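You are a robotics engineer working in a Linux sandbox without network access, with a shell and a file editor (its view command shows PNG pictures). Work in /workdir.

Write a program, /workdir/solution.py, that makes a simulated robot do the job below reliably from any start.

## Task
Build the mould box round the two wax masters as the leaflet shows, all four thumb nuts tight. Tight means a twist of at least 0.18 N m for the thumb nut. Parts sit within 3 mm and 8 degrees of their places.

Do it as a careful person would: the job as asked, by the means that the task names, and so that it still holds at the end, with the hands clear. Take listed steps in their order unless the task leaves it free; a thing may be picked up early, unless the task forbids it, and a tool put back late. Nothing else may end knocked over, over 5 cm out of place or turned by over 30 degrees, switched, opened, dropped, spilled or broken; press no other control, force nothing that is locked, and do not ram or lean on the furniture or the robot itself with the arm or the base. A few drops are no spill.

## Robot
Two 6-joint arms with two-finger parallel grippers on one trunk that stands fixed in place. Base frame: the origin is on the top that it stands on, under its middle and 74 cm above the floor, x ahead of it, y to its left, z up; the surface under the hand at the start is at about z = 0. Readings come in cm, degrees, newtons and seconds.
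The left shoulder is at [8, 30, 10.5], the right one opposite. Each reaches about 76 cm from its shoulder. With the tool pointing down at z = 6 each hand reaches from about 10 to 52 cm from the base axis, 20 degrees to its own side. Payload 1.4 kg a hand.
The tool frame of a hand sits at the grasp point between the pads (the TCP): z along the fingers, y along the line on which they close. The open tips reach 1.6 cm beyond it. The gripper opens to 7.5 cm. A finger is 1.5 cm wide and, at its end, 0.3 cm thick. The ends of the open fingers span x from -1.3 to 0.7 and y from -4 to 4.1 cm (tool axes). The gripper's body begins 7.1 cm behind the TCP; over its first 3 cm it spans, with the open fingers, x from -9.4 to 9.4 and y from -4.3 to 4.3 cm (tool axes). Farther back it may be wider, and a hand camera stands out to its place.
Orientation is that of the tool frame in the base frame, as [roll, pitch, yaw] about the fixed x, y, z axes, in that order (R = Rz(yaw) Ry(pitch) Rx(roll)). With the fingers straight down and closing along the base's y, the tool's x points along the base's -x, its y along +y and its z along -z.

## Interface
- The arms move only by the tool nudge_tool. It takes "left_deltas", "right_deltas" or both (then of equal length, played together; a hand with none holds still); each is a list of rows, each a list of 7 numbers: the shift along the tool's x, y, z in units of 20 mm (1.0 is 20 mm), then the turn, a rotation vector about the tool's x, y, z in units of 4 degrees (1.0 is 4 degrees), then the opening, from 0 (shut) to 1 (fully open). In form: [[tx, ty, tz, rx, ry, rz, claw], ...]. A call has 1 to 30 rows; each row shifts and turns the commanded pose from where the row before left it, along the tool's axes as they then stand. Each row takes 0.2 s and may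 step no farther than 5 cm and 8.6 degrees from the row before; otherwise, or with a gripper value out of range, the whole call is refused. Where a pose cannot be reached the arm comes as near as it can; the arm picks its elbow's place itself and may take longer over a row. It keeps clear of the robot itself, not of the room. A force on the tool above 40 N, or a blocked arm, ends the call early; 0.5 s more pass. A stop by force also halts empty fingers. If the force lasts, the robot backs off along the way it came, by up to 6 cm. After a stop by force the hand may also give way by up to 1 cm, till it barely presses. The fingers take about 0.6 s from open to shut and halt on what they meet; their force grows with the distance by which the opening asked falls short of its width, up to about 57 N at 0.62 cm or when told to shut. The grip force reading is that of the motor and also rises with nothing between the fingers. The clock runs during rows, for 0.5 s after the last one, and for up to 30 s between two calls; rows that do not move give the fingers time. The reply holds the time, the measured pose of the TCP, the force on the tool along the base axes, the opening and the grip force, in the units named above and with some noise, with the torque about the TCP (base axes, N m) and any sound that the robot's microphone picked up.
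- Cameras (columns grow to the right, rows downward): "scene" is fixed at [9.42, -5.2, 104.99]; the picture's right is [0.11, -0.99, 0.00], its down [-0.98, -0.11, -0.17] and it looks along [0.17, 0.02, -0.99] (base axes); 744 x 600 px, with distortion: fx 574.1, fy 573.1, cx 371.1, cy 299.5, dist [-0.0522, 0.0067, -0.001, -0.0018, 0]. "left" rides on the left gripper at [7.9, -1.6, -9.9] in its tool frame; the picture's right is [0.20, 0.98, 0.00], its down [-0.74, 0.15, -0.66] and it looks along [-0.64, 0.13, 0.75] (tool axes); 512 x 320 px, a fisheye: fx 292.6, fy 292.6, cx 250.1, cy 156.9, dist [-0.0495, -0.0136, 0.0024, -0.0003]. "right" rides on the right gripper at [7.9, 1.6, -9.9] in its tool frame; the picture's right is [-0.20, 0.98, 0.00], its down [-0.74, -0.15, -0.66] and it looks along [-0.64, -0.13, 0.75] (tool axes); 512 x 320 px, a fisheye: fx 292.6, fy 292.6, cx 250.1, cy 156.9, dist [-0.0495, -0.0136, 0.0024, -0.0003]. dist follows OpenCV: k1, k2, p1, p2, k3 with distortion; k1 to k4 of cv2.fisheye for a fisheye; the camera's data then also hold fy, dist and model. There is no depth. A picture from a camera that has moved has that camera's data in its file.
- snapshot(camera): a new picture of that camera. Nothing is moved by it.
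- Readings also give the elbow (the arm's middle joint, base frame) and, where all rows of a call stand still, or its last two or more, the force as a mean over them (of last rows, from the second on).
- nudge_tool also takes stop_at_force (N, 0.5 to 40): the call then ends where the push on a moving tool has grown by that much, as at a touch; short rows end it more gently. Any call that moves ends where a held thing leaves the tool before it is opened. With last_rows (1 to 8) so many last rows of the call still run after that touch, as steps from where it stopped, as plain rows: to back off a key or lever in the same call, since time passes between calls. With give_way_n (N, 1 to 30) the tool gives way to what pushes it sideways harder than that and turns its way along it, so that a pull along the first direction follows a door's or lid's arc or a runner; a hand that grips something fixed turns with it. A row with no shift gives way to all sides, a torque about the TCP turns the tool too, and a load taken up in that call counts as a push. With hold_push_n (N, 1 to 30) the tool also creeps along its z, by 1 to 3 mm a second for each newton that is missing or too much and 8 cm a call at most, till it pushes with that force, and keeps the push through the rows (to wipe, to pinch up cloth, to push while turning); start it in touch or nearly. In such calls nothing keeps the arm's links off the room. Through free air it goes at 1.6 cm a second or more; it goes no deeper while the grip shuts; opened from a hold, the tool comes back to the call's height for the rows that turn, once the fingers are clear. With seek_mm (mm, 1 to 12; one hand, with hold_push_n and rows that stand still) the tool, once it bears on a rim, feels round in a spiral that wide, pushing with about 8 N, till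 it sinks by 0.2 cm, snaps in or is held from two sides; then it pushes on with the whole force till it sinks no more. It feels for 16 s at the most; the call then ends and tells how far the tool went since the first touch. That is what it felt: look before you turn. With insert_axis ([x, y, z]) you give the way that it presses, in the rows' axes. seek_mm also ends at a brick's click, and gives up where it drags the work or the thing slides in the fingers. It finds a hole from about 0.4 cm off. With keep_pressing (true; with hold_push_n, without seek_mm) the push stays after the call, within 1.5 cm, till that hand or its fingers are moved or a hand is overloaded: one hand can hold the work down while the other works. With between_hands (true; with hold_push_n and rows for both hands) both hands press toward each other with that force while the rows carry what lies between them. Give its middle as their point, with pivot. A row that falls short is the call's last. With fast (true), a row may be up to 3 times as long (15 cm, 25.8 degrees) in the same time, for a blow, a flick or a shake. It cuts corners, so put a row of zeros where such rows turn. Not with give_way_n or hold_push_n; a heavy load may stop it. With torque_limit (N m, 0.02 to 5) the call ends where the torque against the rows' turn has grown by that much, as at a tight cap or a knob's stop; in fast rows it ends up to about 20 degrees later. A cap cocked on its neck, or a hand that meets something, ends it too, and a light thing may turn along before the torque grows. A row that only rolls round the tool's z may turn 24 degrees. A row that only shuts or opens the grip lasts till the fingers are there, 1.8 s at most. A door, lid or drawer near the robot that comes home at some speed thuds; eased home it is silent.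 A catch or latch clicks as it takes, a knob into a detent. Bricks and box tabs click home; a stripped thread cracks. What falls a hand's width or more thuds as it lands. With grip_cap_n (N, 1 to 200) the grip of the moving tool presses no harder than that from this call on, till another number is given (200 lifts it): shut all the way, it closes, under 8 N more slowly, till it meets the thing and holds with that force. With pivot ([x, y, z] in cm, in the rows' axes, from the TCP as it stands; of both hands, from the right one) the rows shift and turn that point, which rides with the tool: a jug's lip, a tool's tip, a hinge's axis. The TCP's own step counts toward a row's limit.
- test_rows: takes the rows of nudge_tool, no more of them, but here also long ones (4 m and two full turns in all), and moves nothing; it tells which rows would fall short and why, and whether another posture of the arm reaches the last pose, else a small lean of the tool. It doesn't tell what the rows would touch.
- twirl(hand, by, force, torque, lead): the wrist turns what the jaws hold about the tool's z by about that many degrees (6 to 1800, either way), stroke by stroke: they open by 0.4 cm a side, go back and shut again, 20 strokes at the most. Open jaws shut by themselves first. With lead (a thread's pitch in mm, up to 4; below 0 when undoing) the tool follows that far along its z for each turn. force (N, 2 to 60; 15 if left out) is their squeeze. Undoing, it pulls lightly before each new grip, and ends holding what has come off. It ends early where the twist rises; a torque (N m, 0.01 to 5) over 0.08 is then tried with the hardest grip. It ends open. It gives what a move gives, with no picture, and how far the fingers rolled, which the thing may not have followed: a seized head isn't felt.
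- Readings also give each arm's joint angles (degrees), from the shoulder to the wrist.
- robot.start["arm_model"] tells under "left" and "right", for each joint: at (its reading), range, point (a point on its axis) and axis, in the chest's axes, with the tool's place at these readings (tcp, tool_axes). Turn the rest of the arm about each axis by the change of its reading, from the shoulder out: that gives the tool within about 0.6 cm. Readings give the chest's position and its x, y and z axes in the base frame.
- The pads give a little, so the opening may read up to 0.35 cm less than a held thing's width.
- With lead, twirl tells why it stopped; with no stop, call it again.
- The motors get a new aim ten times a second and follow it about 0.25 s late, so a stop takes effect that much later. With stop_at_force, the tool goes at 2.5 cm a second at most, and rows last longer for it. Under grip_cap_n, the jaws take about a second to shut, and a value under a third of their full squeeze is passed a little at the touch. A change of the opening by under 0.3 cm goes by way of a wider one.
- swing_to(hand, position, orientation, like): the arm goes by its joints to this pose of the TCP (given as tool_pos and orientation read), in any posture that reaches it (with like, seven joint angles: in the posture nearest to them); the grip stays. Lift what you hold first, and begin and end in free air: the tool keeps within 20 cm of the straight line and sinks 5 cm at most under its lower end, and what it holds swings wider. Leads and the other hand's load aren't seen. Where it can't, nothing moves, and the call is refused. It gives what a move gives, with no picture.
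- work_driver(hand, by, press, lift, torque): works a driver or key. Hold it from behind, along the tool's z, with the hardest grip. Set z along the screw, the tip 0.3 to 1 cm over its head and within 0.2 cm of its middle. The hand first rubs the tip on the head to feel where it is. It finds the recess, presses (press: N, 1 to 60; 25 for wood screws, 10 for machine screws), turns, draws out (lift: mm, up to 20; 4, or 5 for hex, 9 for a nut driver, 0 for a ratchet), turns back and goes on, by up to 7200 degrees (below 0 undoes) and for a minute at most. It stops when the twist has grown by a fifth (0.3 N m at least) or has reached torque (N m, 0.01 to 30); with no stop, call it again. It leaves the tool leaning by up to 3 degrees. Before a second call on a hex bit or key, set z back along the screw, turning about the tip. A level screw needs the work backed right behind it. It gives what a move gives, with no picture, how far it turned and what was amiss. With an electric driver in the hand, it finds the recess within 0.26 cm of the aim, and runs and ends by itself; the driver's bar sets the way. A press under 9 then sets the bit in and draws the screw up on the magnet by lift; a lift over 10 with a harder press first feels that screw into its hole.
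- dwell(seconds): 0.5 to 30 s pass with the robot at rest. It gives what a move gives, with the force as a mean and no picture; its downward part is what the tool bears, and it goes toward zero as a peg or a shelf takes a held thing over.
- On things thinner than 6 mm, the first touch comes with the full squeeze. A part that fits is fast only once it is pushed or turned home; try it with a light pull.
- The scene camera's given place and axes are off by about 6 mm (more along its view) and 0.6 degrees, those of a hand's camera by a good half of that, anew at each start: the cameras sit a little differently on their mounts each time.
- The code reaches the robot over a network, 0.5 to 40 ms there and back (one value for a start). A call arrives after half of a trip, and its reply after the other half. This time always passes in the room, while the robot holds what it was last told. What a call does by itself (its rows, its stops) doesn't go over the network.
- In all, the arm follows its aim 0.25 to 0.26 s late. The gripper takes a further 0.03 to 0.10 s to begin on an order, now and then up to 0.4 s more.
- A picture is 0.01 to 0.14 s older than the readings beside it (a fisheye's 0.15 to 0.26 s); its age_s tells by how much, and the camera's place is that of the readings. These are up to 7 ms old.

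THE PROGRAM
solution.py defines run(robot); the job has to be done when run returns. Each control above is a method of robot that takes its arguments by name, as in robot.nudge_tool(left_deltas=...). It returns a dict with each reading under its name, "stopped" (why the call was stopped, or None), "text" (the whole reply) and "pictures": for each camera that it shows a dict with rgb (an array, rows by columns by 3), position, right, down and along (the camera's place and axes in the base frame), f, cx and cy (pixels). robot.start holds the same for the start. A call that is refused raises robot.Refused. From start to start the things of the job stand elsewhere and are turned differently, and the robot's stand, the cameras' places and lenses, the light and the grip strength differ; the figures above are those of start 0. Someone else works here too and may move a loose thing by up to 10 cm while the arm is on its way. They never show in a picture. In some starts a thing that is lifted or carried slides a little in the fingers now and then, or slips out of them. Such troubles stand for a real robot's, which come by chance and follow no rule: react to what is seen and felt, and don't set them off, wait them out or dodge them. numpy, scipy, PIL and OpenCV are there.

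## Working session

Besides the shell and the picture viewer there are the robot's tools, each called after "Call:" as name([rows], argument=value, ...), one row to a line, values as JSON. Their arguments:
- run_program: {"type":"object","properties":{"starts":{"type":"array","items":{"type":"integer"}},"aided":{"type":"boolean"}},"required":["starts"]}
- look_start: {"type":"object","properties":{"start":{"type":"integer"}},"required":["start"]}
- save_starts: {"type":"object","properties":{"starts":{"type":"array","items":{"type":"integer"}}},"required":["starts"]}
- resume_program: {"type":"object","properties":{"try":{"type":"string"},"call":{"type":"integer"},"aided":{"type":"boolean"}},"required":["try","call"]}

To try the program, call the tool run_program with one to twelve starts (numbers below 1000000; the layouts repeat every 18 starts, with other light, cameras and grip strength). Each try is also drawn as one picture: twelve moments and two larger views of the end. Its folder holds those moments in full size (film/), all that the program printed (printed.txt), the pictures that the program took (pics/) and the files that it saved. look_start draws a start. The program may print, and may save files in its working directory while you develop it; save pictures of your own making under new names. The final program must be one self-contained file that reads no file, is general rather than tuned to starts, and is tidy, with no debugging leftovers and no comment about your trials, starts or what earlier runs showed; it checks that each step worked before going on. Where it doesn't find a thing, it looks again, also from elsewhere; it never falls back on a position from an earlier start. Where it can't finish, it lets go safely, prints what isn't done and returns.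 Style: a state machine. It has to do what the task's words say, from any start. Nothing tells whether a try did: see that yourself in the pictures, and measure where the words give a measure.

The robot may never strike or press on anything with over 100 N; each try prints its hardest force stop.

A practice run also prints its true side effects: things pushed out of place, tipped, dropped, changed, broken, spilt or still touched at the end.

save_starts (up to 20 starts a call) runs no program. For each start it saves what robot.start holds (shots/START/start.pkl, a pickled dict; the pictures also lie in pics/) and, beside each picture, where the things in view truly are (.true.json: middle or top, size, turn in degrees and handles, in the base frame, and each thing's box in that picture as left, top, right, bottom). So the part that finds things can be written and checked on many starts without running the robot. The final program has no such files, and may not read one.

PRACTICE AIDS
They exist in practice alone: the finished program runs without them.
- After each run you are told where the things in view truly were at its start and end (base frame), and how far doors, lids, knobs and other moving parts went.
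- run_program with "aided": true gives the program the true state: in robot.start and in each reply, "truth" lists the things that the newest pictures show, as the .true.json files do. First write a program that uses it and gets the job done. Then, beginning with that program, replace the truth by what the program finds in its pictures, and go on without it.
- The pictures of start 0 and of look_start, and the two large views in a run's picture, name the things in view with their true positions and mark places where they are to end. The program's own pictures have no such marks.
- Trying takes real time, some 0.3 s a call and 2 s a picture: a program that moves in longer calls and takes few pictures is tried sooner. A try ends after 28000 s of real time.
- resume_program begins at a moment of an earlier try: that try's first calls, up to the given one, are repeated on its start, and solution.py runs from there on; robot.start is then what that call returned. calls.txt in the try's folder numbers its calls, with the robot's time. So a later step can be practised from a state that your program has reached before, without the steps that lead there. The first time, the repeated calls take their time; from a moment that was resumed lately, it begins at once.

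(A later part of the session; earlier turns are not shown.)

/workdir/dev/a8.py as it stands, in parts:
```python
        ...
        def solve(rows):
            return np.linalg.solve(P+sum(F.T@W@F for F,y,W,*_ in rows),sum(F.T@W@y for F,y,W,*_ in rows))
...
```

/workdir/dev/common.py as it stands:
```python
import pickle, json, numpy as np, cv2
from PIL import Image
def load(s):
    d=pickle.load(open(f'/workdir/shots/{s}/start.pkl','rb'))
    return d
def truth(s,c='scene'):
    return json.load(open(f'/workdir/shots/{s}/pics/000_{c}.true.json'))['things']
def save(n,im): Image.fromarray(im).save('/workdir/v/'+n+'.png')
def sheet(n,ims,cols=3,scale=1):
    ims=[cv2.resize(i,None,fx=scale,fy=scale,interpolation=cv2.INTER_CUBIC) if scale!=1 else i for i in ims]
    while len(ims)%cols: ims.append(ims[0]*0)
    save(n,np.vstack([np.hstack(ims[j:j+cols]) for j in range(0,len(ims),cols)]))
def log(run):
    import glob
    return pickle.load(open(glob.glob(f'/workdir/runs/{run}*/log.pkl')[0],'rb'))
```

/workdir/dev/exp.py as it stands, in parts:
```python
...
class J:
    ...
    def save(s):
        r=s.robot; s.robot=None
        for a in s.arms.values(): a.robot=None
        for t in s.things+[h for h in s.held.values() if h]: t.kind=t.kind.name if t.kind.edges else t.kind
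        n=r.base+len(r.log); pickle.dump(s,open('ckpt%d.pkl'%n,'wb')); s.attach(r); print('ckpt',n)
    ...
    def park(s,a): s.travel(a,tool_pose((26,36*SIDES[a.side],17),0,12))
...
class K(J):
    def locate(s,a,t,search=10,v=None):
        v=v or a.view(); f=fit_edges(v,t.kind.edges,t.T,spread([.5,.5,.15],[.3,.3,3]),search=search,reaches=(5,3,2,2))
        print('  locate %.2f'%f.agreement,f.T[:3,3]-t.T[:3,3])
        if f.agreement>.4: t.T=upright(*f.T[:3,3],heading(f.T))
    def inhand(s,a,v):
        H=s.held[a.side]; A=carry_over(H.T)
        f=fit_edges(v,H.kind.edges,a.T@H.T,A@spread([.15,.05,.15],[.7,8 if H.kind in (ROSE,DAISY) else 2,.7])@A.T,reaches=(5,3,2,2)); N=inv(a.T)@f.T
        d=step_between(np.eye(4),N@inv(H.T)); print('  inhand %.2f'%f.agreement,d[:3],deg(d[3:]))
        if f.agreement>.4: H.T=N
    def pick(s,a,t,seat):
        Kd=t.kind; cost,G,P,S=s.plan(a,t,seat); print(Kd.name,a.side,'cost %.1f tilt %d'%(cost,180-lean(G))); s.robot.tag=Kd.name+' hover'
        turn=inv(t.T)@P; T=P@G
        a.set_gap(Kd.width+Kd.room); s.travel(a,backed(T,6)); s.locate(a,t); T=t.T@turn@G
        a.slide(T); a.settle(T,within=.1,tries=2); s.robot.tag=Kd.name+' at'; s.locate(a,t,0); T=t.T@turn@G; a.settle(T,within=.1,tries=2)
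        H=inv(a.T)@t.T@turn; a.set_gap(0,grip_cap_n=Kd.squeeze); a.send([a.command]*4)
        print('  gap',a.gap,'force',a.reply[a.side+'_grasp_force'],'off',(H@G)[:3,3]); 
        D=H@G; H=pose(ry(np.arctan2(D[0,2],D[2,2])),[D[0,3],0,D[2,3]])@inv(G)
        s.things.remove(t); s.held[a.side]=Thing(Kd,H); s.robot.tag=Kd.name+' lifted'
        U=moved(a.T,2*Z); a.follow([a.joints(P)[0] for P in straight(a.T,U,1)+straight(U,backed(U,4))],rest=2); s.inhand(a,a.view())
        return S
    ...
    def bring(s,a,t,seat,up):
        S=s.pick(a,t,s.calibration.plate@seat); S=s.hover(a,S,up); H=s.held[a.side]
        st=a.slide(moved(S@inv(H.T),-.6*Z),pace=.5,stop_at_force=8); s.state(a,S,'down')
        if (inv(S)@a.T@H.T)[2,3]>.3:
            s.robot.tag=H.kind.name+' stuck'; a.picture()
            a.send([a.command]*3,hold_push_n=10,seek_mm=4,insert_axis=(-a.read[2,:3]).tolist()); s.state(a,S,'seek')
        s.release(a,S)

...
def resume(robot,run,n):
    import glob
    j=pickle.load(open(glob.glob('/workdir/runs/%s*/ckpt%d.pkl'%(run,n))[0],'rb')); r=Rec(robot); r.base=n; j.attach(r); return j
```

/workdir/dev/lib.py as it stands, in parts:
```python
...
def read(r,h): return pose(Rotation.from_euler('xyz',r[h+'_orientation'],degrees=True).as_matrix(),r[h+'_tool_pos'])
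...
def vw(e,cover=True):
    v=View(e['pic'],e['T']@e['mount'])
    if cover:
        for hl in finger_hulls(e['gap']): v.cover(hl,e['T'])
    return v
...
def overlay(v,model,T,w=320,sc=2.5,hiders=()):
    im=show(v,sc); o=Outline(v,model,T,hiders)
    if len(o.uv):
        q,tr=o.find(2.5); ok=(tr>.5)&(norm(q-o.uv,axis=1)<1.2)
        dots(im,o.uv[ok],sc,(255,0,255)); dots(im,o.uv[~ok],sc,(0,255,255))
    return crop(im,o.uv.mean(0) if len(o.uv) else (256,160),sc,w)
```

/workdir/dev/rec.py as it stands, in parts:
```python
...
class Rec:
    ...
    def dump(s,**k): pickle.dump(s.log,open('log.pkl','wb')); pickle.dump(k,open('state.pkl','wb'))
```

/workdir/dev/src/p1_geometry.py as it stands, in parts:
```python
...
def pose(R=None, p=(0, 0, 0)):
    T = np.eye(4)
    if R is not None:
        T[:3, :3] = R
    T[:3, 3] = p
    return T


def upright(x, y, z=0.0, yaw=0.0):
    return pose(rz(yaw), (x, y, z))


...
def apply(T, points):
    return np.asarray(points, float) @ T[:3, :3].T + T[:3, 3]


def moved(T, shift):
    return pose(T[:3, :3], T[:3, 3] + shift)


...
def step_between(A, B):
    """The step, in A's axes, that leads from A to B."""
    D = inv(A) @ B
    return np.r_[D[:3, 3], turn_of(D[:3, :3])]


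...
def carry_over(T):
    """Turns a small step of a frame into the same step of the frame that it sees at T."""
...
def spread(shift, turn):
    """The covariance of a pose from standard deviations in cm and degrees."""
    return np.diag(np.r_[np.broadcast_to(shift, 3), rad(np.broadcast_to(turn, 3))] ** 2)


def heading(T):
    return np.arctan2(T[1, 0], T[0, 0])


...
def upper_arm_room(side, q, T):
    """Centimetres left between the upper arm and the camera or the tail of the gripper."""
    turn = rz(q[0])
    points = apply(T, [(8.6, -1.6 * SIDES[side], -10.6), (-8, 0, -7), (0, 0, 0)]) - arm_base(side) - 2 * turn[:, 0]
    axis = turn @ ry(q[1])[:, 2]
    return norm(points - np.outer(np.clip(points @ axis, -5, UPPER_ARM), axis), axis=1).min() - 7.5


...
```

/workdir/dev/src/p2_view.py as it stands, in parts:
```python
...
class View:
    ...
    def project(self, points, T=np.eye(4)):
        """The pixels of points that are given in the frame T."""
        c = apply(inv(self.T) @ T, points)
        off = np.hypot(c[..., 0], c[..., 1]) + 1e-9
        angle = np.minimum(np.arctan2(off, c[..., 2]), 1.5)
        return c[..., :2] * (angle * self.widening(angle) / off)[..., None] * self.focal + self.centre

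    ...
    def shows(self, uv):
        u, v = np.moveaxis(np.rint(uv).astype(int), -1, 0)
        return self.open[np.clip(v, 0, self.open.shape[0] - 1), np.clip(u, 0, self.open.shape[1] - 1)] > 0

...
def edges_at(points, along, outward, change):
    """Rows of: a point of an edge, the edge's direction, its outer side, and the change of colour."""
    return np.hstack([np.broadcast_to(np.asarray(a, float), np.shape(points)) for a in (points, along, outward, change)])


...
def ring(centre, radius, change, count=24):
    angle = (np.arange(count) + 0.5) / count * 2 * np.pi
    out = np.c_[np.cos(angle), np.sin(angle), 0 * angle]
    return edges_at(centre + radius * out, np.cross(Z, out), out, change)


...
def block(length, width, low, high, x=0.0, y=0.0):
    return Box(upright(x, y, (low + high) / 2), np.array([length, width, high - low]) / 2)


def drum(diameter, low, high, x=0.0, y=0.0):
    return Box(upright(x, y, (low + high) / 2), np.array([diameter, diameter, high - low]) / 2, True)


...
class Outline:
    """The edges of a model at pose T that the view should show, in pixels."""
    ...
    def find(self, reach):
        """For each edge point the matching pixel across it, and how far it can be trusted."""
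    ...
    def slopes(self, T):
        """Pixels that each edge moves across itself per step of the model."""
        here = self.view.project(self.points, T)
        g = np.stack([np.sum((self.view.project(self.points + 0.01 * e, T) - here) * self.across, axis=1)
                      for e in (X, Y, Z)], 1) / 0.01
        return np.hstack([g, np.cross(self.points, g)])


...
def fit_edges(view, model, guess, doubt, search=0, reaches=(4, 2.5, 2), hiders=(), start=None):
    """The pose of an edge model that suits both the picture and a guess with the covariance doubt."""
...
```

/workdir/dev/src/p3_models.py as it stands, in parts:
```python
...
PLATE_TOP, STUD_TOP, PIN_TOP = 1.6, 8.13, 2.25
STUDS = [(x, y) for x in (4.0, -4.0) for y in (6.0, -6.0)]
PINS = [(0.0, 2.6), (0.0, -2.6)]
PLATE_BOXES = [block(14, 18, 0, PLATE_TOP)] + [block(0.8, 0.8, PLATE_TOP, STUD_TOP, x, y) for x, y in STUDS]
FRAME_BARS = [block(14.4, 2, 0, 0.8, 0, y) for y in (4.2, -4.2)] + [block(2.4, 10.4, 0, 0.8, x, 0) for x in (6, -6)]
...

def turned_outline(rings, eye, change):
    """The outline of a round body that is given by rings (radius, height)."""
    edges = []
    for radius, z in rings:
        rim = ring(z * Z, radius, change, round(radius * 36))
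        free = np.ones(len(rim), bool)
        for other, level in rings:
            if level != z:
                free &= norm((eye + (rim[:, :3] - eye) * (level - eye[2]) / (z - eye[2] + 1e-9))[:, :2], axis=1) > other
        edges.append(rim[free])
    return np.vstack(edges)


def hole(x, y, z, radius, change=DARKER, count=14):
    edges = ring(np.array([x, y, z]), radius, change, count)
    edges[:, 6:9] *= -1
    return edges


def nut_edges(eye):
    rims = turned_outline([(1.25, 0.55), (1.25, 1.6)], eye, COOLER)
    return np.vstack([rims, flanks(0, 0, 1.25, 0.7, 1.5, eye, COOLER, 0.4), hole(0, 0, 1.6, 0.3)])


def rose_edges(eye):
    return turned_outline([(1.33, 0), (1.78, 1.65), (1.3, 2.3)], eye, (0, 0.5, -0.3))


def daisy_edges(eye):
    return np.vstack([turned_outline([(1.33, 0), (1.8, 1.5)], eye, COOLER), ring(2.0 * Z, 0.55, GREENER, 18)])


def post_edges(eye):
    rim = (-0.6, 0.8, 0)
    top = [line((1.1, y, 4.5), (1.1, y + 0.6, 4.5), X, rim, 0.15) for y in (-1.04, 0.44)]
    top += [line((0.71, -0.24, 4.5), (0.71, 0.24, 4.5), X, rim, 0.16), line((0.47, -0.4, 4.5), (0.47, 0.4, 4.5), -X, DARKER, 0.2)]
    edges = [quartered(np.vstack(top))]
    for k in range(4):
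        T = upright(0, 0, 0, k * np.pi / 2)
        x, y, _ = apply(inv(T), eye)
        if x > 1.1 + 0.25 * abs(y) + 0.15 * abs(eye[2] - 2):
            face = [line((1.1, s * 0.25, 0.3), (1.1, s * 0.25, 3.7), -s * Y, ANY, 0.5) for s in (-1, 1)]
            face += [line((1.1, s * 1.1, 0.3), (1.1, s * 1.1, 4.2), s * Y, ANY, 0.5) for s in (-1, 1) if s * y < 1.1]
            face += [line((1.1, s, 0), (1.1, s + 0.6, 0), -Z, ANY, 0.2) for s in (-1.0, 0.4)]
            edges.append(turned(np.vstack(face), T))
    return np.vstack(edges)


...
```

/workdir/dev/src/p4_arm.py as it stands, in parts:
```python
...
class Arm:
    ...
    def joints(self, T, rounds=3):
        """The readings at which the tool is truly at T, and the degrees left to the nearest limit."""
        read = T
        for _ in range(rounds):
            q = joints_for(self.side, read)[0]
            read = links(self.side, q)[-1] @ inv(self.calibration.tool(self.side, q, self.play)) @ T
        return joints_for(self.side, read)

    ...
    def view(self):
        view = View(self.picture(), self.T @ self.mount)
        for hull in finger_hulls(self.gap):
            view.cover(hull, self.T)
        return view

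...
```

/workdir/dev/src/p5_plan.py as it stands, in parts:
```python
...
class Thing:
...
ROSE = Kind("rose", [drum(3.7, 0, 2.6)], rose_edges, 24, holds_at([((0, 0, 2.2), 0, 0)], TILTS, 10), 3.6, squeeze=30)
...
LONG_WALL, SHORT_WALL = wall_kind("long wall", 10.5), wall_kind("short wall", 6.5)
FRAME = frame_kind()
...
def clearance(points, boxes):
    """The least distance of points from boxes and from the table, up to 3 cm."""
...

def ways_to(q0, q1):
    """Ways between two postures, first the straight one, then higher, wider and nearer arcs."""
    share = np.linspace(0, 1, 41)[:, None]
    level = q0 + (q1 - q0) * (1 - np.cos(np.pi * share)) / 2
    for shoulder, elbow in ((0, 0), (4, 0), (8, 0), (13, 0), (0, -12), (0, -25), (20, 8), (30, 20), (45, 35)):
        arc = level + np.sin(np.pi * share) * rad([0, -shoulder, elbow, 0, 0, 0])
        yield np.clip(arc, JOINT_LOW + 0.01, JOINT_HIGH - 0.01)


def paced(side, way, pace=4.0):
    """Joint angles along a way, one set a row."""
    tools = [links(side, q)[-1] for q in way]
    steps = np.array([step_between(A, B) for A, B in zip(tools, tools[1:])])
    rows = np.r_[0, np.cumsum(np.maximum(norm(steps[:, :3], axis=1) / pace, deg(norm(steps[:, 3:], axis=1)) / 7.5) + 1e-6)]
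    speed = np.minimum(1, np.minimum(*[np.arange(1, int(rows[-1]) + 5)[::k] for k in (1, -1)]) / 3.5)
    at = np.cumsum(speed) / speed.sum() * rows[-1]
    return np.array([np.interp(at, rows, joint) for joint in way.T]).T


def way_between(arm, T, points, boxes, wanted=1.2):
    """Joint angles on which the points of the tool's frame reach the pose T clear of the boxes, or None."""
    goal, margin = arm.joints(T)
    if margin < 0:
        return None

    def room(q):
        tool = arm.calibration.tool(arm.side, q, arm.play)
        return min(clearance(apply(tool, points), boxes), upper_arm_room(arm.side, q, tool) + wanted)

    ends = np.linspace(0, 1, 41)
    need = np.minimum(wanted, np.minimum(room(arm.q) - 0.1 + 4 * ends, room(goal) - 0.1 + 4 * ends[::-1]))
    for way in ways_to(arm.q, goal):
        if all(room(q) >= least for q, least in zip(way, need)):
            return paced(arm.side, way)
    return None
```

View /workdir/v/a.png

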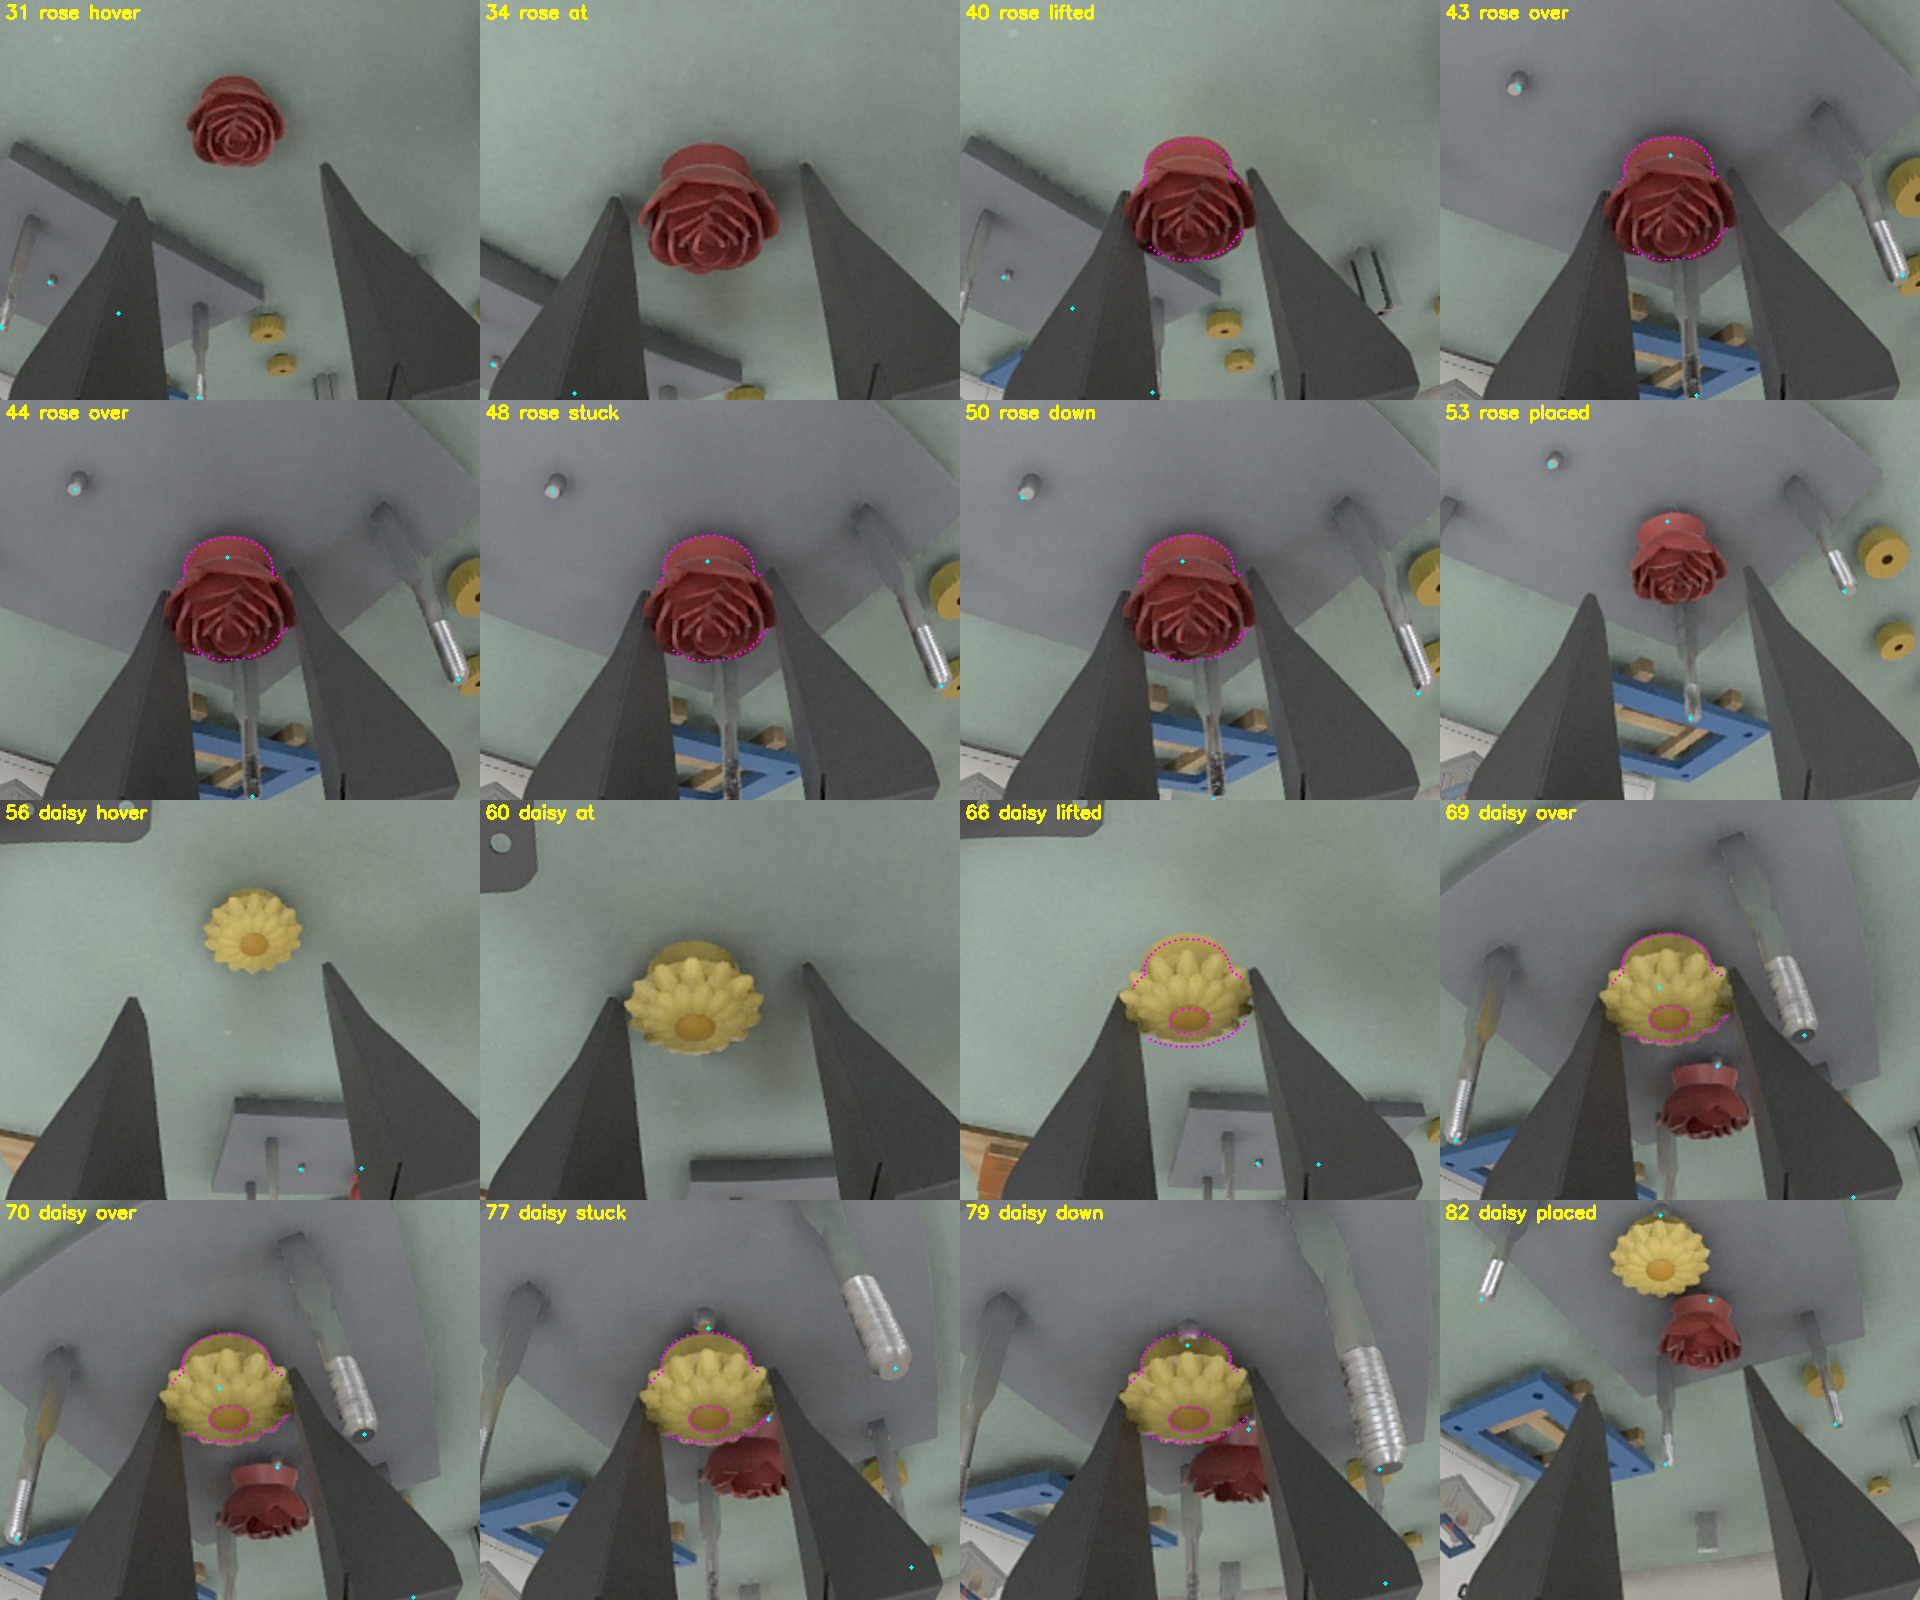

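```bash
cd /workdir/dev; cat > b8.py <<'E'
from common import *
from lib import *
from scipy.optimize import least_squares
import sys
def views(name):
    out=[]
    for run,dz in (('007',.4),('008',.4),('009',.4),('012',.4),('013',0)):
        for e in log(run):
            if 'pic' in e and e['tag'] in (name,name+' hover',name+' at'):
                e=dict(e); e['T']=moved(e['T'],dz*Z); v=vw(e); out.append(v)
    return out
def rings(spec,eye,change,lob=5):
    R=[]
    for r,z,a,b,ph in spec:
        n=60; th=(np.arange(n)+.5)/n*2*np.pi; f=np.abs(np.cos(lob/2*(th-ph)))-.64
        R.append(np.c_[(r+a*f)*np.cos(th),(r+a*f)*np.sin(th),z+b*f])
    flat=[(eye+(P-eye)*eye[2]/(eye[2]-P[:,2:]))[:,:2].astype(np.float32) for P in R]
    E=[];M=[]
    for i,P in enumerate(R):
        al=np.roll(P,-1,0)-np.roll(P,1,0); al/=norm(al,axis=1,keepdims=True); E.append(edges_at(P,al,np.cross(al,Z),change))
        M.append([all(cv2.pointPolygonTest(F,tuple(map(float,p)),False)<0 for k,F in enumerate(flat) if k!=i) for p in flat[i]])
    return np.vstack(E),np.concatenate(M)
def rose(p,eye): return rings([(p[0],0,0,0,0),(p[1],p[2],p[3],p[4],p[5]),(p[6],p[7],p[8],p[9],p[10]),(p[11],p[12],0,0,0)],eye,(0,.5,-.3))
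def daisy(p,eye):
    E,M=rings([(p[0],0,0,0,0),(p[1],p[2],p[3],p[4],p[5])],eye,COOLER,int(sys.argv[3]) if len(sys.argv)>3 else 14); c=ring(p[7]*Z,p[6],(.5,.8,-.3),24)
    return np.vstack([E,c]),np.r_[M,np.ones(24,bool)]
name=sys.argv[1]; V=views(name); ph=rad(float(sys.argv[2]))
fn,p,T0=(rose,np.array([1.4,1.8,1.5,.25,.2,ph,1.5,2.1,.2,.2,ph+.63,.9,2.5]),upright(17.4,-8.1)) if name=='rose' else (daisy,np.array([1.4,1.83,1.4,.2,0,ph,.57,2.0]),upright(12.5,-15.7))
off=np.zeros((len(V),3)); n=len(p); p0=p.copy()
for reach in (10,8,6,5,4,3,3,2.5,2.5,2.5):
    A=np.zeros((n+3*len(V),)*2); b=np.zeros(len(A)); ag=[]
    for i,v in enumerate(V):
        T=moved(T0,off[i]); eye=apply(inv(T),v.T[:3,3]); E,M=fn(p,eye); M=M&v.shows(v.project(E[:,:3],T))
        o=Outline(v,lambda e:E[M],T); q,w=o.find(reach); m=((q-o.uv)*o.across).sum(1); ag.append(np.mean(w*np.exp(-m*m/2))); w=w/(1+(m/(reach/2))**2)
        J=np.zeros((len(m),len(A)))
        for k in range(n): J[:,k]=((v.project(fn(p+.01*np.eye(n)[k],eye)[0][M,:3],T)-o.uv)*o.across).sum(1)/.01
        J[:,n+3*i:n+3*i+3]=o.slopes(T)[:,:3]; A+=J.T@(w[:,None]*J)/4; b+=J.T@(w*m)/4
    pr=np.r_[np.full(n,1/.2**2),np.tile([1/.25**2,1/.25**2,1/.1**2],len(V))]; x=np.linalg.solve(A+np.diag(pr),b-pr*np.r_[p-p0,off.ravel()])
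    p=p+x[:n]; off+=x[n:].reshape(-1,3)
print(name,len(V),'agree %.2f'%np.mean(ag),p,'off',off.mean(0),off.std(0))
ims=[overlay(v,lambda e:(lambda E,M:E[M])(*fn(p,e)),moved(T0,o),sc=3) for v,o in list(zip(V,off))[-12:]]
sheet('a',ims,6)
E
for a in 0 24 48; do python b8.py rose $a; done; for n in 13 14 15; do for a in 0 12; do python b8.py daisy $a $n; done; done
```

```text
rose 22 agree 0.82 [1.39 1.89 1.86 0.23 0.81 0.07 1.48 2.37 0.35 0.23 0.55 0.9  2.5 ] off [0.01 0.24 0.03] [0.06 0.1  0.04]
rose 22 agree 0.72 [1.39 1.81 1.63 0.27 0.53 0.32 1.79 2.   0.38 0.44 1.16 0.83 2.95] off [0.01 0.23 0.03] [0.06 0.1  0.03]
rose 22 agree 0.69 [1.4  1.86 1.69 0.13 0.48 0.92 1.15 2.4  0.1  0.38 1.33 0.9  2.5 ] off [-0.    0.24  0.03] [0.07 0.09 0.03]
daisy 18 agree 0.84 [ 1.4   1.95  1.39  0.07 -0.16 -0.11  0.57  2.09] off [-0.09  0.24  0.01] [0.07 0.11 0.04]
daisy 18 agree 0.84 [ 1.4   1.94  1.39 -0.08  0.15  0.14  0.58  2.08] off [-0.09  0.24  0.01] [0.08 0.11 0.04]
daisy 18 agree 0.91 [ 1.41  1.93  1.39 -0.15  0.03 -0.08  0.58  2.08] off [-0.09  0.24  0.01] [0.08 0.11 0.04]
daisy 18 agree 0.92 [ 1.41  1.94  1.39  0.17 -0.03  0.14  0.58  2.08] off [-0.09  0.25  0.01] [0.08 0.11 0.04]
daisy 18 agree 0.84 [ 1.42  1.92  1.38 -0.   -0.15 -0.04  0.58  2.06] off [-0.07  0.25  0.01] [0.08 0.11 0.03]
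daisy 18 agree 0.85 [1.42 1.92 1.39 0.03 0.14 0.16 0.58 2.07] off [-0.08  0.25  0.01] [0.08 0.11 0.03]
```

```bash
cd /workdir/dev; python - <<'E'
s=open('src/p3_models.py').read()
a=s.index('def turned_outline');b=s.index('def hole(')
s=s[:a]+'''def rim(radius, z, bulge=0.0, rise=0.0, turn=0.0):
    """Points round a body; five petals make them bulge and rise."""
    angle = np.linspace(0, 2 * np.pi, round(radius * 32), endpoint=False)
    petal = np.abs(np.cos(2.5 * (angle - turn))) - 0.64
    out = radius + bulge * petal
    return np.c_[out * np.cos(angle), out * np.sin(angle), z + rise * petal]


def outline_of(rims, eye, change):
    """The parts of a body's rims that make its outline."""
    axes = np.linalg.svd(eye[None])[2]
    seen = [(points - eye) @ axes.T for points in rims]
    flat = [(c[:, 1] + 1j * c[:, 2]) / c[:, 0] for c in seen]
    edges = []
    for points, own in zip(rims, flat):
        free = np.ones(len(own), bool)
        for other in flat:
            if other is not own:
                a, b = own - other.mean(), other - other.mean()
                free &= np.abs(a) > np.interp(np.angle(a), np.angle(b), np.abs(b), period=2 * np.pi)
        along = np.roll(points, -1, axis=0) - np.roll(points, 1, axis=0)
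        along /= norm(along, axis=1, keepdims=True)
        edges.append(edges_at(points, along, np.cross(along, Z), change)[free])
    return np.vstack(edges)


'''+s[b:]
s=s.replace("turned_outline([(1.25, 0.55), (1.25, 1.6)], eye, COOLER)","outline_of([rim(1.25, 0.55), rim(1.25, 1.6)], eye, COOLER)")
s=s.replace("turned_outline([(1.33, 0), (1.78, 1.65), (1.3, 2.3)], eye, (0, 0.5, -0.3))","outline_of([rim(1.4, 0), rim(1.89, 1.86, 0.23, 0.81), rim(1.48, 2.37, 0.35, 0.23, 0.5)], eye, (0, 0.5, -0.3))")
s=s.replace("np.vstack([turned_outline([(1.33, 0), (1.8, 1.5)], eye, COOLER), ring(2.0 * Z, 0.55, GREENER, 18)])","np.vstack([outline_of([rim(1.4, 0), rim(1.94, 1.39)], eye, COOLER), ring(2.08 * Z, 0.58, (0.5, 0.8, -0.3))])")
s=s.replace("    rim = (-0.6, 0.8, 0)","    grey = (-0.6, 0.8, 0)").replace("X, rim, 0.1","X, grey, 0.1")
s=s.replace("PLATE_BOXES = [block(14, 18, 0, PLATE_TOP)] + [block(0.8, 0.8, PLATE_TOP, STUD_TOP, x, y) for x, y in STUDS]","PLATE_BOXES = [block(14, 18, 0, PLATE_TOP)] + [block(0.8, 0.8, PLATE_TOP, 5.2, x, y) for x, y in STUDS]\nPLATE_BOXES += [drum(0.55, 5.2, STUD_TOP, x, y) for x, y in STUDS]")
open('src/p3_models.py','w').write(s)
s=open('src/p5_plan.py').read()
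a=s.index('def way_between')
s=s[:a]+'''def way_between(arm, T, points, boxes, wanted=1.3):
    """Joint angles on which the points of the tool's frame reach the pose T clear of the boxes, or None."""
    goal, margin = arm.joints(T)
    if margin < 0:
        return None

    def room(tool, q):
        return min(clearance(apply(tool, points), boxes), upper_arm_room(arm.side, q, tool) + wanted)

    ends = [(room(tool, q), tool[:3, 3]) for tool, q in ((arm.T, arm.q), (T, goal))]
    best, least_lack = None, np.inf
    for way in ways_to(arm.q, goal):
        lack = 0.0
        for q in way:
            tool = arm.calibration.tool(arm.side, q, arm.play)
            need = min(wanted, *(free - 0.1 + 0.2 * norm(tool[:3, 3] - place) for free, place in ends))
            free = room(tool, q)
            lack = max(lack, need - free if free > min(need - 0.15, 0.4) else np.inf)
            if lack >= least_lack:
                break
        else:
            best, least_lack = way, lack
            if lack == 0:
                break
    return None if best is None else paced(arm.side, best)
'''
open('src/p5_plan.py','w').write(s)
s=open('exp.py').read()
a=s.index('    def locate(');b=s.index('    def pick(')
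s=s[:a]+'''    def locate(s,a,t,search=10,v=None):
        v=v or a.view(); starts=[t.T@pose(rz(rad(d))) for d in (range(0,72,18) if t.kind is ROSE and search else [0])]
        f=max((fit_edges(v,t.kind.edges,upright(*S[:2,3],t.level,heading(S)),spread([.5,.5,.15],[.3,.3,10 if t.kind is ROSE else 3]),search=search,reaches=(5,3,2,2),start=S) for S in starts),key=lambda f:f.agreement)
        print('  locate %.2f'%f.agreement,f.T[:3,3]-t.T[:3,3])
        if f.agreement>.4: t.T=upright(*f.T[:3,3],heading(f.T))
    def inhand(s,a,v):
        H=s.held[a.side]; A=carry_over(H.T)
        f=fit_edges(v,H.kind.edges,a.T@H.gripped,A@spread([.12,.05,.12],[.7,3,4 if H.kind is ROSE else .7])@A.T,reaches=(5,3,2,2),start=a.T@H.T); N=inv(a.T)@f.T
        d=step_between(np.eye(4),N@inv(H.gripped)); print('  inhand %.2f'%f.agreement,d[:3],deg(d[3:]))
        if f.agreement>.4: H.T=N
'''+s[b:]
s=s.replace("turn=inv(t.T)@P; T=P@G\n","T=P@G; t.level=t.T[2,3]; P0=P\n        def aim(): \n            d=heading(P0)-heading(t.T); k=2*np.pi/Kd.folds; return t.T@pose(rz(np.round(d/k)*k if Kd.folds<9 else d))\n")
s=s.replace("T=t.T@turn@G","T=aim()@G").replace("H=inv(a.T)@t.T@turn;","H=inv(a.T)@aim(); turn=inv(aim())@t.T;")
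s=s.replace("s.held[a.side]=Thing(Kd,H);","s.held[a.side]=Thing(Kd,H@turn); s.held[a.side].gripped=H@turn; S=S@turn;")
open('exp.py','w').write(s)
E
```

```text
(no output)
```

Call:
run_program(starts=[0])

```text
start 0: the program crashed; ended at 297 s after 210 calls; force stops 0; side effects: mb wall is still touched; picture: runs/014_start0/film.png
truly, at the start (base frame, cm): red master rose middle [17.4, -8.1, 1.3], turned -2.0 degrees; yellow master daisy middle [12.5, -15.7, 1.1], turned 34.0 degrees; grooved post middle [17.3, 9.1, 2.3], turned -145.0 degrees; grooved post middle [45.5, 30.2, 2.3], turned -26.0 degrees; grooved post middle [21.4, 17.2, 2.3], turned 58.0 degrees; grooved post middle [33.0, 22.6, 2.3], turned 36.0 degrees; long amber wall middle [49.4, -28.6, 3.0], turned -95.0 degrees; long amber wall middle [45.2, -28.2, 3.0], turned -95.0 degrees; short amber wall middle [41.0, -27.8, 3.0], turned -95.0 degrees; short amber wall middle [36.8, -27.4, 3.0], turned -95.0 degrees; blue top frame middle [48.6, 5.7, 1.6], turned -89.0 degrees; thumb nut middle [25.0, 30.7, 0.8], turned 26.0 degrees; thumb nut middle [14.0, 21.5, 0.8], turned 131.0 degrees; thumb nut middle [28.6, 7.4, 0.8], turned -34.0 degrees; thumb nut middle [32.4, 14.2, 0.8], turned -156.0 degrees; wall rest middle [43.1, -28.0, 0.9], turned -95.0 degrees
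truly, at the end (base frame, cm): red master rose middle [32.5, -2.9, 2.9], turned -16.0 degrees; yellow master daisy middle [32.5, -8.1, 2.7], turned 75.0 degrees; grooved post middle [36.5, 0.5, 3.9], turned -91.0 degrees; grooved post middle [36.5, -11.5, 3.9], turned 0.0 degrees; grooved post middle [28.5, 0.5, 3.9], turned 90.0 degrees; grooved post middle [28.5, -11.5, 3.9], turned 0.0 degrees; long amber wall middle [49.4, -28.6, 3.0], turned -95.0 degrees; long amber wall middle [45.2, -28.2, 3.0], turned -95.0 degrees; short amber wall middle [41.1, -28.3, 8.7], turned -95.0 degrees; short amber wall middle [32.5, 0.6, 3.8], turned -180.0 degrees; blue top frame middle [48.6, 5.7, 1.6], turned -89.0 degrees; thumb nut middle [25.0, 30.7, 0.8], turned 26.0 degrees; thumb nut middle [14.0, 21.5, 0.8], turned 131.0 degrees; thumb nut middle [28.6, 7.4, 0.8], turned -34.0 degrees; thumb nut middle [32.4, 14.2, 0.8], turned -156.0 degrees; wall rest middle [43.1, -28.0, 0.9], turned -95.0 degrees
11  0.  ]
   down [ 0.09  0.03 -0.03] tilt[-0.28 -0.21] [-1.1, -0.6, 4.4] gap 2.16
post left cost 2.0 tilt 10
  locate 0.86 [-0.07  0.    0.08]
  locate 0.47 [ 0.1  -0.06  0.01]
  gap 2.16 force 28.0 off [ 0.1   0.12 -0.14]
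  inhand 0.59 [-0.    0.03 -0.03] [-0.31  0.6   0.31]
  sight 0.77 n267 [-0.03 -0.05 -0.04] [-0.04  0.06  0.01]
  inhand 0.62 [ 0.01  0.03 -0.05] [-0.36  0.58  0.18]
  settled 2 [-0.   -0.    7.52] tilt[-0.27  0.06]
   down [ 0.08 -0.02  0.12] tilt[-0.45  0.41] [0.9, -0.1, -0.7] gap 2.16
post left cost 2.3 tilt 19
  locate 0.83 [0.   0.02 0.19]
  locate 0.76 [-0.01  0.    0.04]
  gap 2.16 force 27.7 off [-0.02 -0.01 -0.08]
  inhand 0.88 [ 0.05 -0.01 -0.02] [-0.1  -0.49  0.24]
  sight 0.75 n170 [-0.03  0.   -0.03] [-0.02 -0.06 -0.02]
  inhand 0.75 [ 0.02 -0.    0.  ] [-0.04  0.27  0.13]
  settled 5 [ 0.   -0.08  7.61] tilt[-0.24  0.33]
   down [0.01 0.11 0.01] tilt[-0.05  0.19] [-0.2, 0.5, 3.3] gap 2.16
ckpt 173
short wall right cost 2.6 tilt 19
  locate 0.70 [-0.04 -0.14 -0.04]
  locate 0.76 [-0.01 -0.02  0.09]
  gap 0.32 force 34.9 off [0.   0.08 0.01]
  inhand 0.85 [ 0.01 -0.    0.03] [ 0.12 -0.11 -0.19]
  sight 0.82 n315 [ 0.03  0.02 -0.04] [-0.24 -0.01 -0.  ]
  inhand 0.89 [ 0.01 -0.01  0.03] [ 0.18 -0.09 -0.23]
  settled 5 [-0.   -0.07  5.25] tilt[0.07 0.06]
   down [-0.06 -0.02 -0.02] tilt[ 0.37 -0.15] [0.2, -0.5, 4.4] gap 0.32
short wall right cost 2.6 tilt 10
  locate 0.70 [-0.01 -0.22  0.02]
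  locate 0.70 [-0.06  0.04 -0.  ]
  gap 0.32 force 35.7 off [ 0.    0.05 -0.15]
  inhand 0.84 [ 0.01 -0.01  0.03] [ 0.14  0.02 -0.28]
Traceback (most recent call last):
  File "solution.py", line 12, in run
    for y in (6,-6): j.bring(R,g(SHORT_WALL)[-1],upright(0,y,1.6),5.2)
                     ~~~~~~~^^^^^^^^^^^^^^^^^^^^^^^^^^^^^^^^^^^^^^^^^^
  File "/workdir/dev/exp.py", line 108, in bring
    S=s.pick(a,t,s.calibration.plate@seat); S=s.hover(a,S,up); H=s.held[a.side]
                                              ~~~~~~~^^^^^^^^
  File "/workdir/dev/exp.py", line 98, in hover
    s.travel(a,moved(S@inv(H.T),H.kind.rise*Z))
    ~~~~~~~~^^^^^^^^^^^^^^^^^^^^^^^^^^^^^^^^^^^
  File "/workdir/dev/exp.py", line 19, in travel
    if w is None: raise Exception('no way')
                  ^^^^^^^^^^^^^^^^^^^^^^^^^
Exception: no way
```

```bash
cd /workdir/dev; python - <<'E'
s=open('src/p5_plan.py').read()
a=s.index('def ways_to');b=s.index('def paced')
s=s[:a]+'''def ways_to(q0, q1):
    """Ways between two postures, first the straight one, then higher, wider and nearer arcs."""
    share = np.linspace(0, 1, 49)[:, None]
    yield q0 + (q1 - q0) * share
    level = q0 + (q1 - q0) * (1 - np.cos(np.pi * np.clip((share - 0.08) / 0.84, 0, 1))) / 2
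    height = np.sin(np.pi * np.minimum(np.minimum(share, 1 - share) / 0.5, 0.5))
    for shoulder, elbow in ((4, 0), (8, 0), (13, 0), (0, -12), (0, -25), (20, 8), (30, 20), (45, 35)):
        yield np.clip(level + height * rad([0, -shoulder, elbow, 0, 0, 0]), JOINT_LOW + 0.01, JOINT_HIGH - 0.01)


'''+s[b:]
open('src/p5_plan.py','w').write(s)
E
head -22 ../runs/014_start0/printed.txt
cat > ../solution.py <<'E'
import sys; sys.path.insert(0,'/workdir/dev')
from exp import *
def run(robot):
    j=resume(robot,'014',173); L,R=j.arms['left'],j.arms['right']
    try:
        g=lambda K:[t for t in j.things if t.kind is K and t not in j.placed]
        for y in (6,-6): j.bring(R,g(SHORT_WALL)[-1],upright(0,y,1.6),5.2)
        for x in (4,-4): j.bring(R,g(LONG_WALL)[-1],upright(x,0,1.6,np.pi/2),5.2)
        j.save()
        j.bring(R,g(FRAME)[0],upright(0,0,6.1,np.pi/2),2.8)
        j.park(R); j.save()
    finally: j.robot.dump(x=j.calibration.x)
E
```

```text
mount True [  8.23  -1.71 -10.5 ]
mount True [ 7.65  1.43 -9.31]
rose right cost 2.3 tilt 10
  locate 0.84 [0.06 0.26 0.  ]
  locate 0.78 [-0.03 -0.03  0.12]
  gap 3.48 force 28.5 off [-0.03 -0.   -0.15]
  inhand 0.93 [-0.09 -0.03 -0.07] [ 0.02 -1.51 -0.77]
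  sight 0.85 n142 [-0.03  0.07 -0.01] [ 0.16 -0.08 -0.12]
  inhand 0.91 [-0.02 -0.   -0.16] [-0.03 -0.54 -1.08]
  settled 5 [0.02 0.11 1.38] tilt[0.01 0.  ]
   down [-0.01  0.02 -0.05] tilt[-0.24 -0.39] [-0.2, 0.1, 3.1] gap 3.48
daisy right cost 2.8 tilt 10
  locate 0.85 [-0.    0.2  -0.08]
  locate 0.79 [-0.08 -0.02  0.18]
  gap 3.67 force 27.8 off [-0.01  0.   -0.12]
  inhand 0.85 [-0.02 -0.03 -0.05] [ 0.28 -0.43 -0.05]
  sight 0.81 n136 [-0.02 -0.01 -0.02] [0.15 0.05 0.08]
  inhand 0.85 [ 0.09 -0.01 -0.17] [-0.05  0.05  0.01]
  settled 4 [-0.   0.   1.3] tilt[ 0.04 -0.24]
   down [-0.03 -0.03  0.  ] tilt[-0.2  -0.06] [0.1, 0.1, 5.4] gap 3.67
post left cost 2.2 tilt 19
  locate 0.82 [0.03 0.08 0.09]
```

Call:
resume_program(try="014_start0", call=173)

```text
start 0: the program ran to its end; ended at 433 s after 130 calls; force stops 0; side effects: none; picture: runs/015_start0/film.png
truly, at the start (base frame, cm): red master rose middle [17.4, -8.1, 1.3], turned -2.0 degrees; yellow master daisy middle [12.5, -15.7, 1.1], turned 34.0 degrees; grooved post middle [17.3, 9.1, 2.3], turned -145.0 degrees; grooved post middle [45.5, 30.2, 2.3], turned -26.0 degrees; grooved post middle [21.4, 17.2, 2.3], turned 58.0 degrees; grooved post middle [33.0, 22.6, 2.3], turned 36.0 degrees; long amber wall middle [49.4, -28.6, 3.0], turned -95.0 degrees; long amber wall middle [45.2, -28.2, 3.0], turned -95.0 degrees; short amber wall middle [41.0, -27.8, 3.0], turned -95.0 degrees; short amber wall middle [36.8, -27.4, 3.0], turned -95.0 degrees; blue top frame middle [48.6, 5.7, 1.6], turned -89.0 degrees; thumb nut middle [25.0, 30.7, 0.8], turned 26.0 degrees; thumb nut middle [14.0, 21.5, 0.8], turned 131.0 degrees; thumb nut middle [28.6, 7.4, 0.8], turned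 -34.0 degrees; thumb nut middle [32.4, 14.2, 0.8], turned -156.0 degrees; wall rest middle [43.1, -28.0, 0.9], turned -95.0 degrees
truly, at the end (base frame, cm): red master rose middle [32.5, -2.9, 2.9], turned -15.0 degrees; yellow master daisy middle [32.5, -8.1, 2.7], turned 75.0 degrees; grooved post middle [36.5, 0.5, 3.9], turned -85.0 degrees; grooved post middle [36.5, -11.5, 3.9], turned -2.0 degrees; grooved post middle [28.5, 0.5, 3.9], turned 90.0 degrees; grooved post middle [28.5, -11.5, 3.9], turned 1.0 degrees; long amber wall middle [47.2, -28.1, 3.0], turned -96.0 degrees; long amber wall middle [41.7, -6.2, 0.2], turned -90.0 degrees; short amber wall middle [32.5, -11.4, 3.8], turned 179.0 degrees; short amber wall middle [32.4, 0.5, 3.8], turned 179.0 degrees; blue top frame middle [48.8, 9.8, 1.6], turned -89.0 degrees; thumb nut middle [25.0, 30.7, 0.8], turned 26.0 degrees; thumb nut middle [14.0, 21.5, 0.8], turned 131.0 degrees; thumb nut middle [28.6, 7.4, 0.8], turned -34.0 degrees; thumb nut middle [32.4, 14.2, 0.8], turned -156.0 degrees; wall rest middle [41.2, -27.5, 0.9], turned -96.0 degrees
short wall right cost 2.6 tilt 19
  locate 0.69 [-0.04 -0.13 -0.03]
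  locate 0.72 [ 0.02  0.01 -0.04]
  gap 0.32 force 34.3 off [ 0.03 -0.02 -0.06]
  inhand 0.88 [ 0.02 -0.01  0.02] [ 0.03 -0.17 -0.3 ]
  sight 0.83 n323 [ 0.04  0.01 -0.05] [-0.26 -0.04 -0.03]
  inhand 0.91 [ 0.04 -0.01  0.02] [ 0.12  0.13 -0.29]
  settled 5 [ 0.07 -0.02  5.3 ] tilt[-0.02  0.05]
   down [-0.03 -0.05 -0.1 ] tilt[ 0.28 -0.03] [0.7, 0.4, 4.5] gap 0.32
short wall right cost 2.6 tilt 10
  locate 0.71 [ 0.01 -0.22 -0.05]
  locate 0.68 [-0.05  0.06  0.05]
  gap 0.32 force 36.2 off [ 0.01 -0.08 -0.17]
  inhand 0.84 [ 0.02 -0.02  0.03] [ 0.08 -0.52 -0.36]
  sight 0.83 n274 [ 0.06  0.03 -0.03] [ 0.07 -0.1   0.04]
  inhand 0.86 [ 0.03 -0.02  0.03] [-0.06 -0.55 -0.3 ]
  settled 3 [-0.01 -0.04  5.27] tilt[ 0.27 -0.04]
   down [-0.08 -0.01 -0.06] tilt[ 0.19 -0.2 ] [0.4, 0.6, 6.1] gap 0.32
long wall right cost 2.3 tilt 19
  locate 0.70 [-0.   -0.05 -0.11]
  locate 0.78 [ 0.   -0.07  0.02]
  gap 0.32 force 35.1 off [ 0.05 -0.01 -0.08]
  inhand 0.86 [ 0.03 -0.01  0.05] [-0.08  0.54 -0.45]
  sight 0.75 n137 [ 0.02 -0.03 -0.03] [-0.07  0.12  0.04]
  inhand 0.88 [ 0.03 -0.01  0.05] [-0.23  0.29 -0.46]
  settled 5 [-0.11  0.01  5.5 ] tilt[ 0.33 -0.26]
   down [-0.19  0.13  4.25] tilt[ 0.45 -0.51] [-0.9, -0.9, -0.2] gap 0.32
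  >> 244 None | the right tool went since the first touch: [0.34, -0.01, -0.3]
   seek [-0.64  0.47  3.85] tilt[3.82 0.26] [-1.3, -2.1, 10.6] gap 0.32
long wall right cost 3.1 tilt 19
  locate 0.43 [-0.17 -0.21 -0.08]
  locate 0.00 [0.   0.   0.08]
  gap 0.03 force 0.0 off [0.18 0.22 0.36]
  inhand 0.00 [-0.  0. -0.] [0. 0. 0.]
  sight 0.74 n222 [-0.04 -0.04 -0.09] [-0.29  0.1  -0.11]
  inhand 0.00 [ 0. -0. -0.] [-0.01  0.08 -0.03]
  settled 5 [-0.07 -0.05  5.36] tilt[ 0.22 -0.  ]
   down [ 0.03  0.6  -2.69] tilt[-1.07 -0.02] [-1.1, -0.8, 3.4] gap 0.03
ckpt 275
frame right cost 2.7 tilt 30
  locate 0.84 [-0.05 -0.01 -0.09]
  locate 0.36 [ 0.11  0.64 -0.29]
  gap 0.0 force 4.0 off [ 1.16 -0.02  0.69]
  inhand 0.14 [0.1  0.03 0.14] [-0.38  2.62  0.56]
  sight 0.66 n78 [-0.01 -0.01  0.  ] [ 0.03 -0.02 -0.11]
  inhand 0.14 [-0.02 -0.05 -0.  ] [ 0.06 -1.38  0.07]
  settled 5 [ 0.08 -0.02  2.89] tilt[0.13 0.19]
   down [ 0.01  0.68 -2.64] tilt[-1.17 -0.07] [0.3, -0.3, 1.4] gap 0.0
ckpt 303
```

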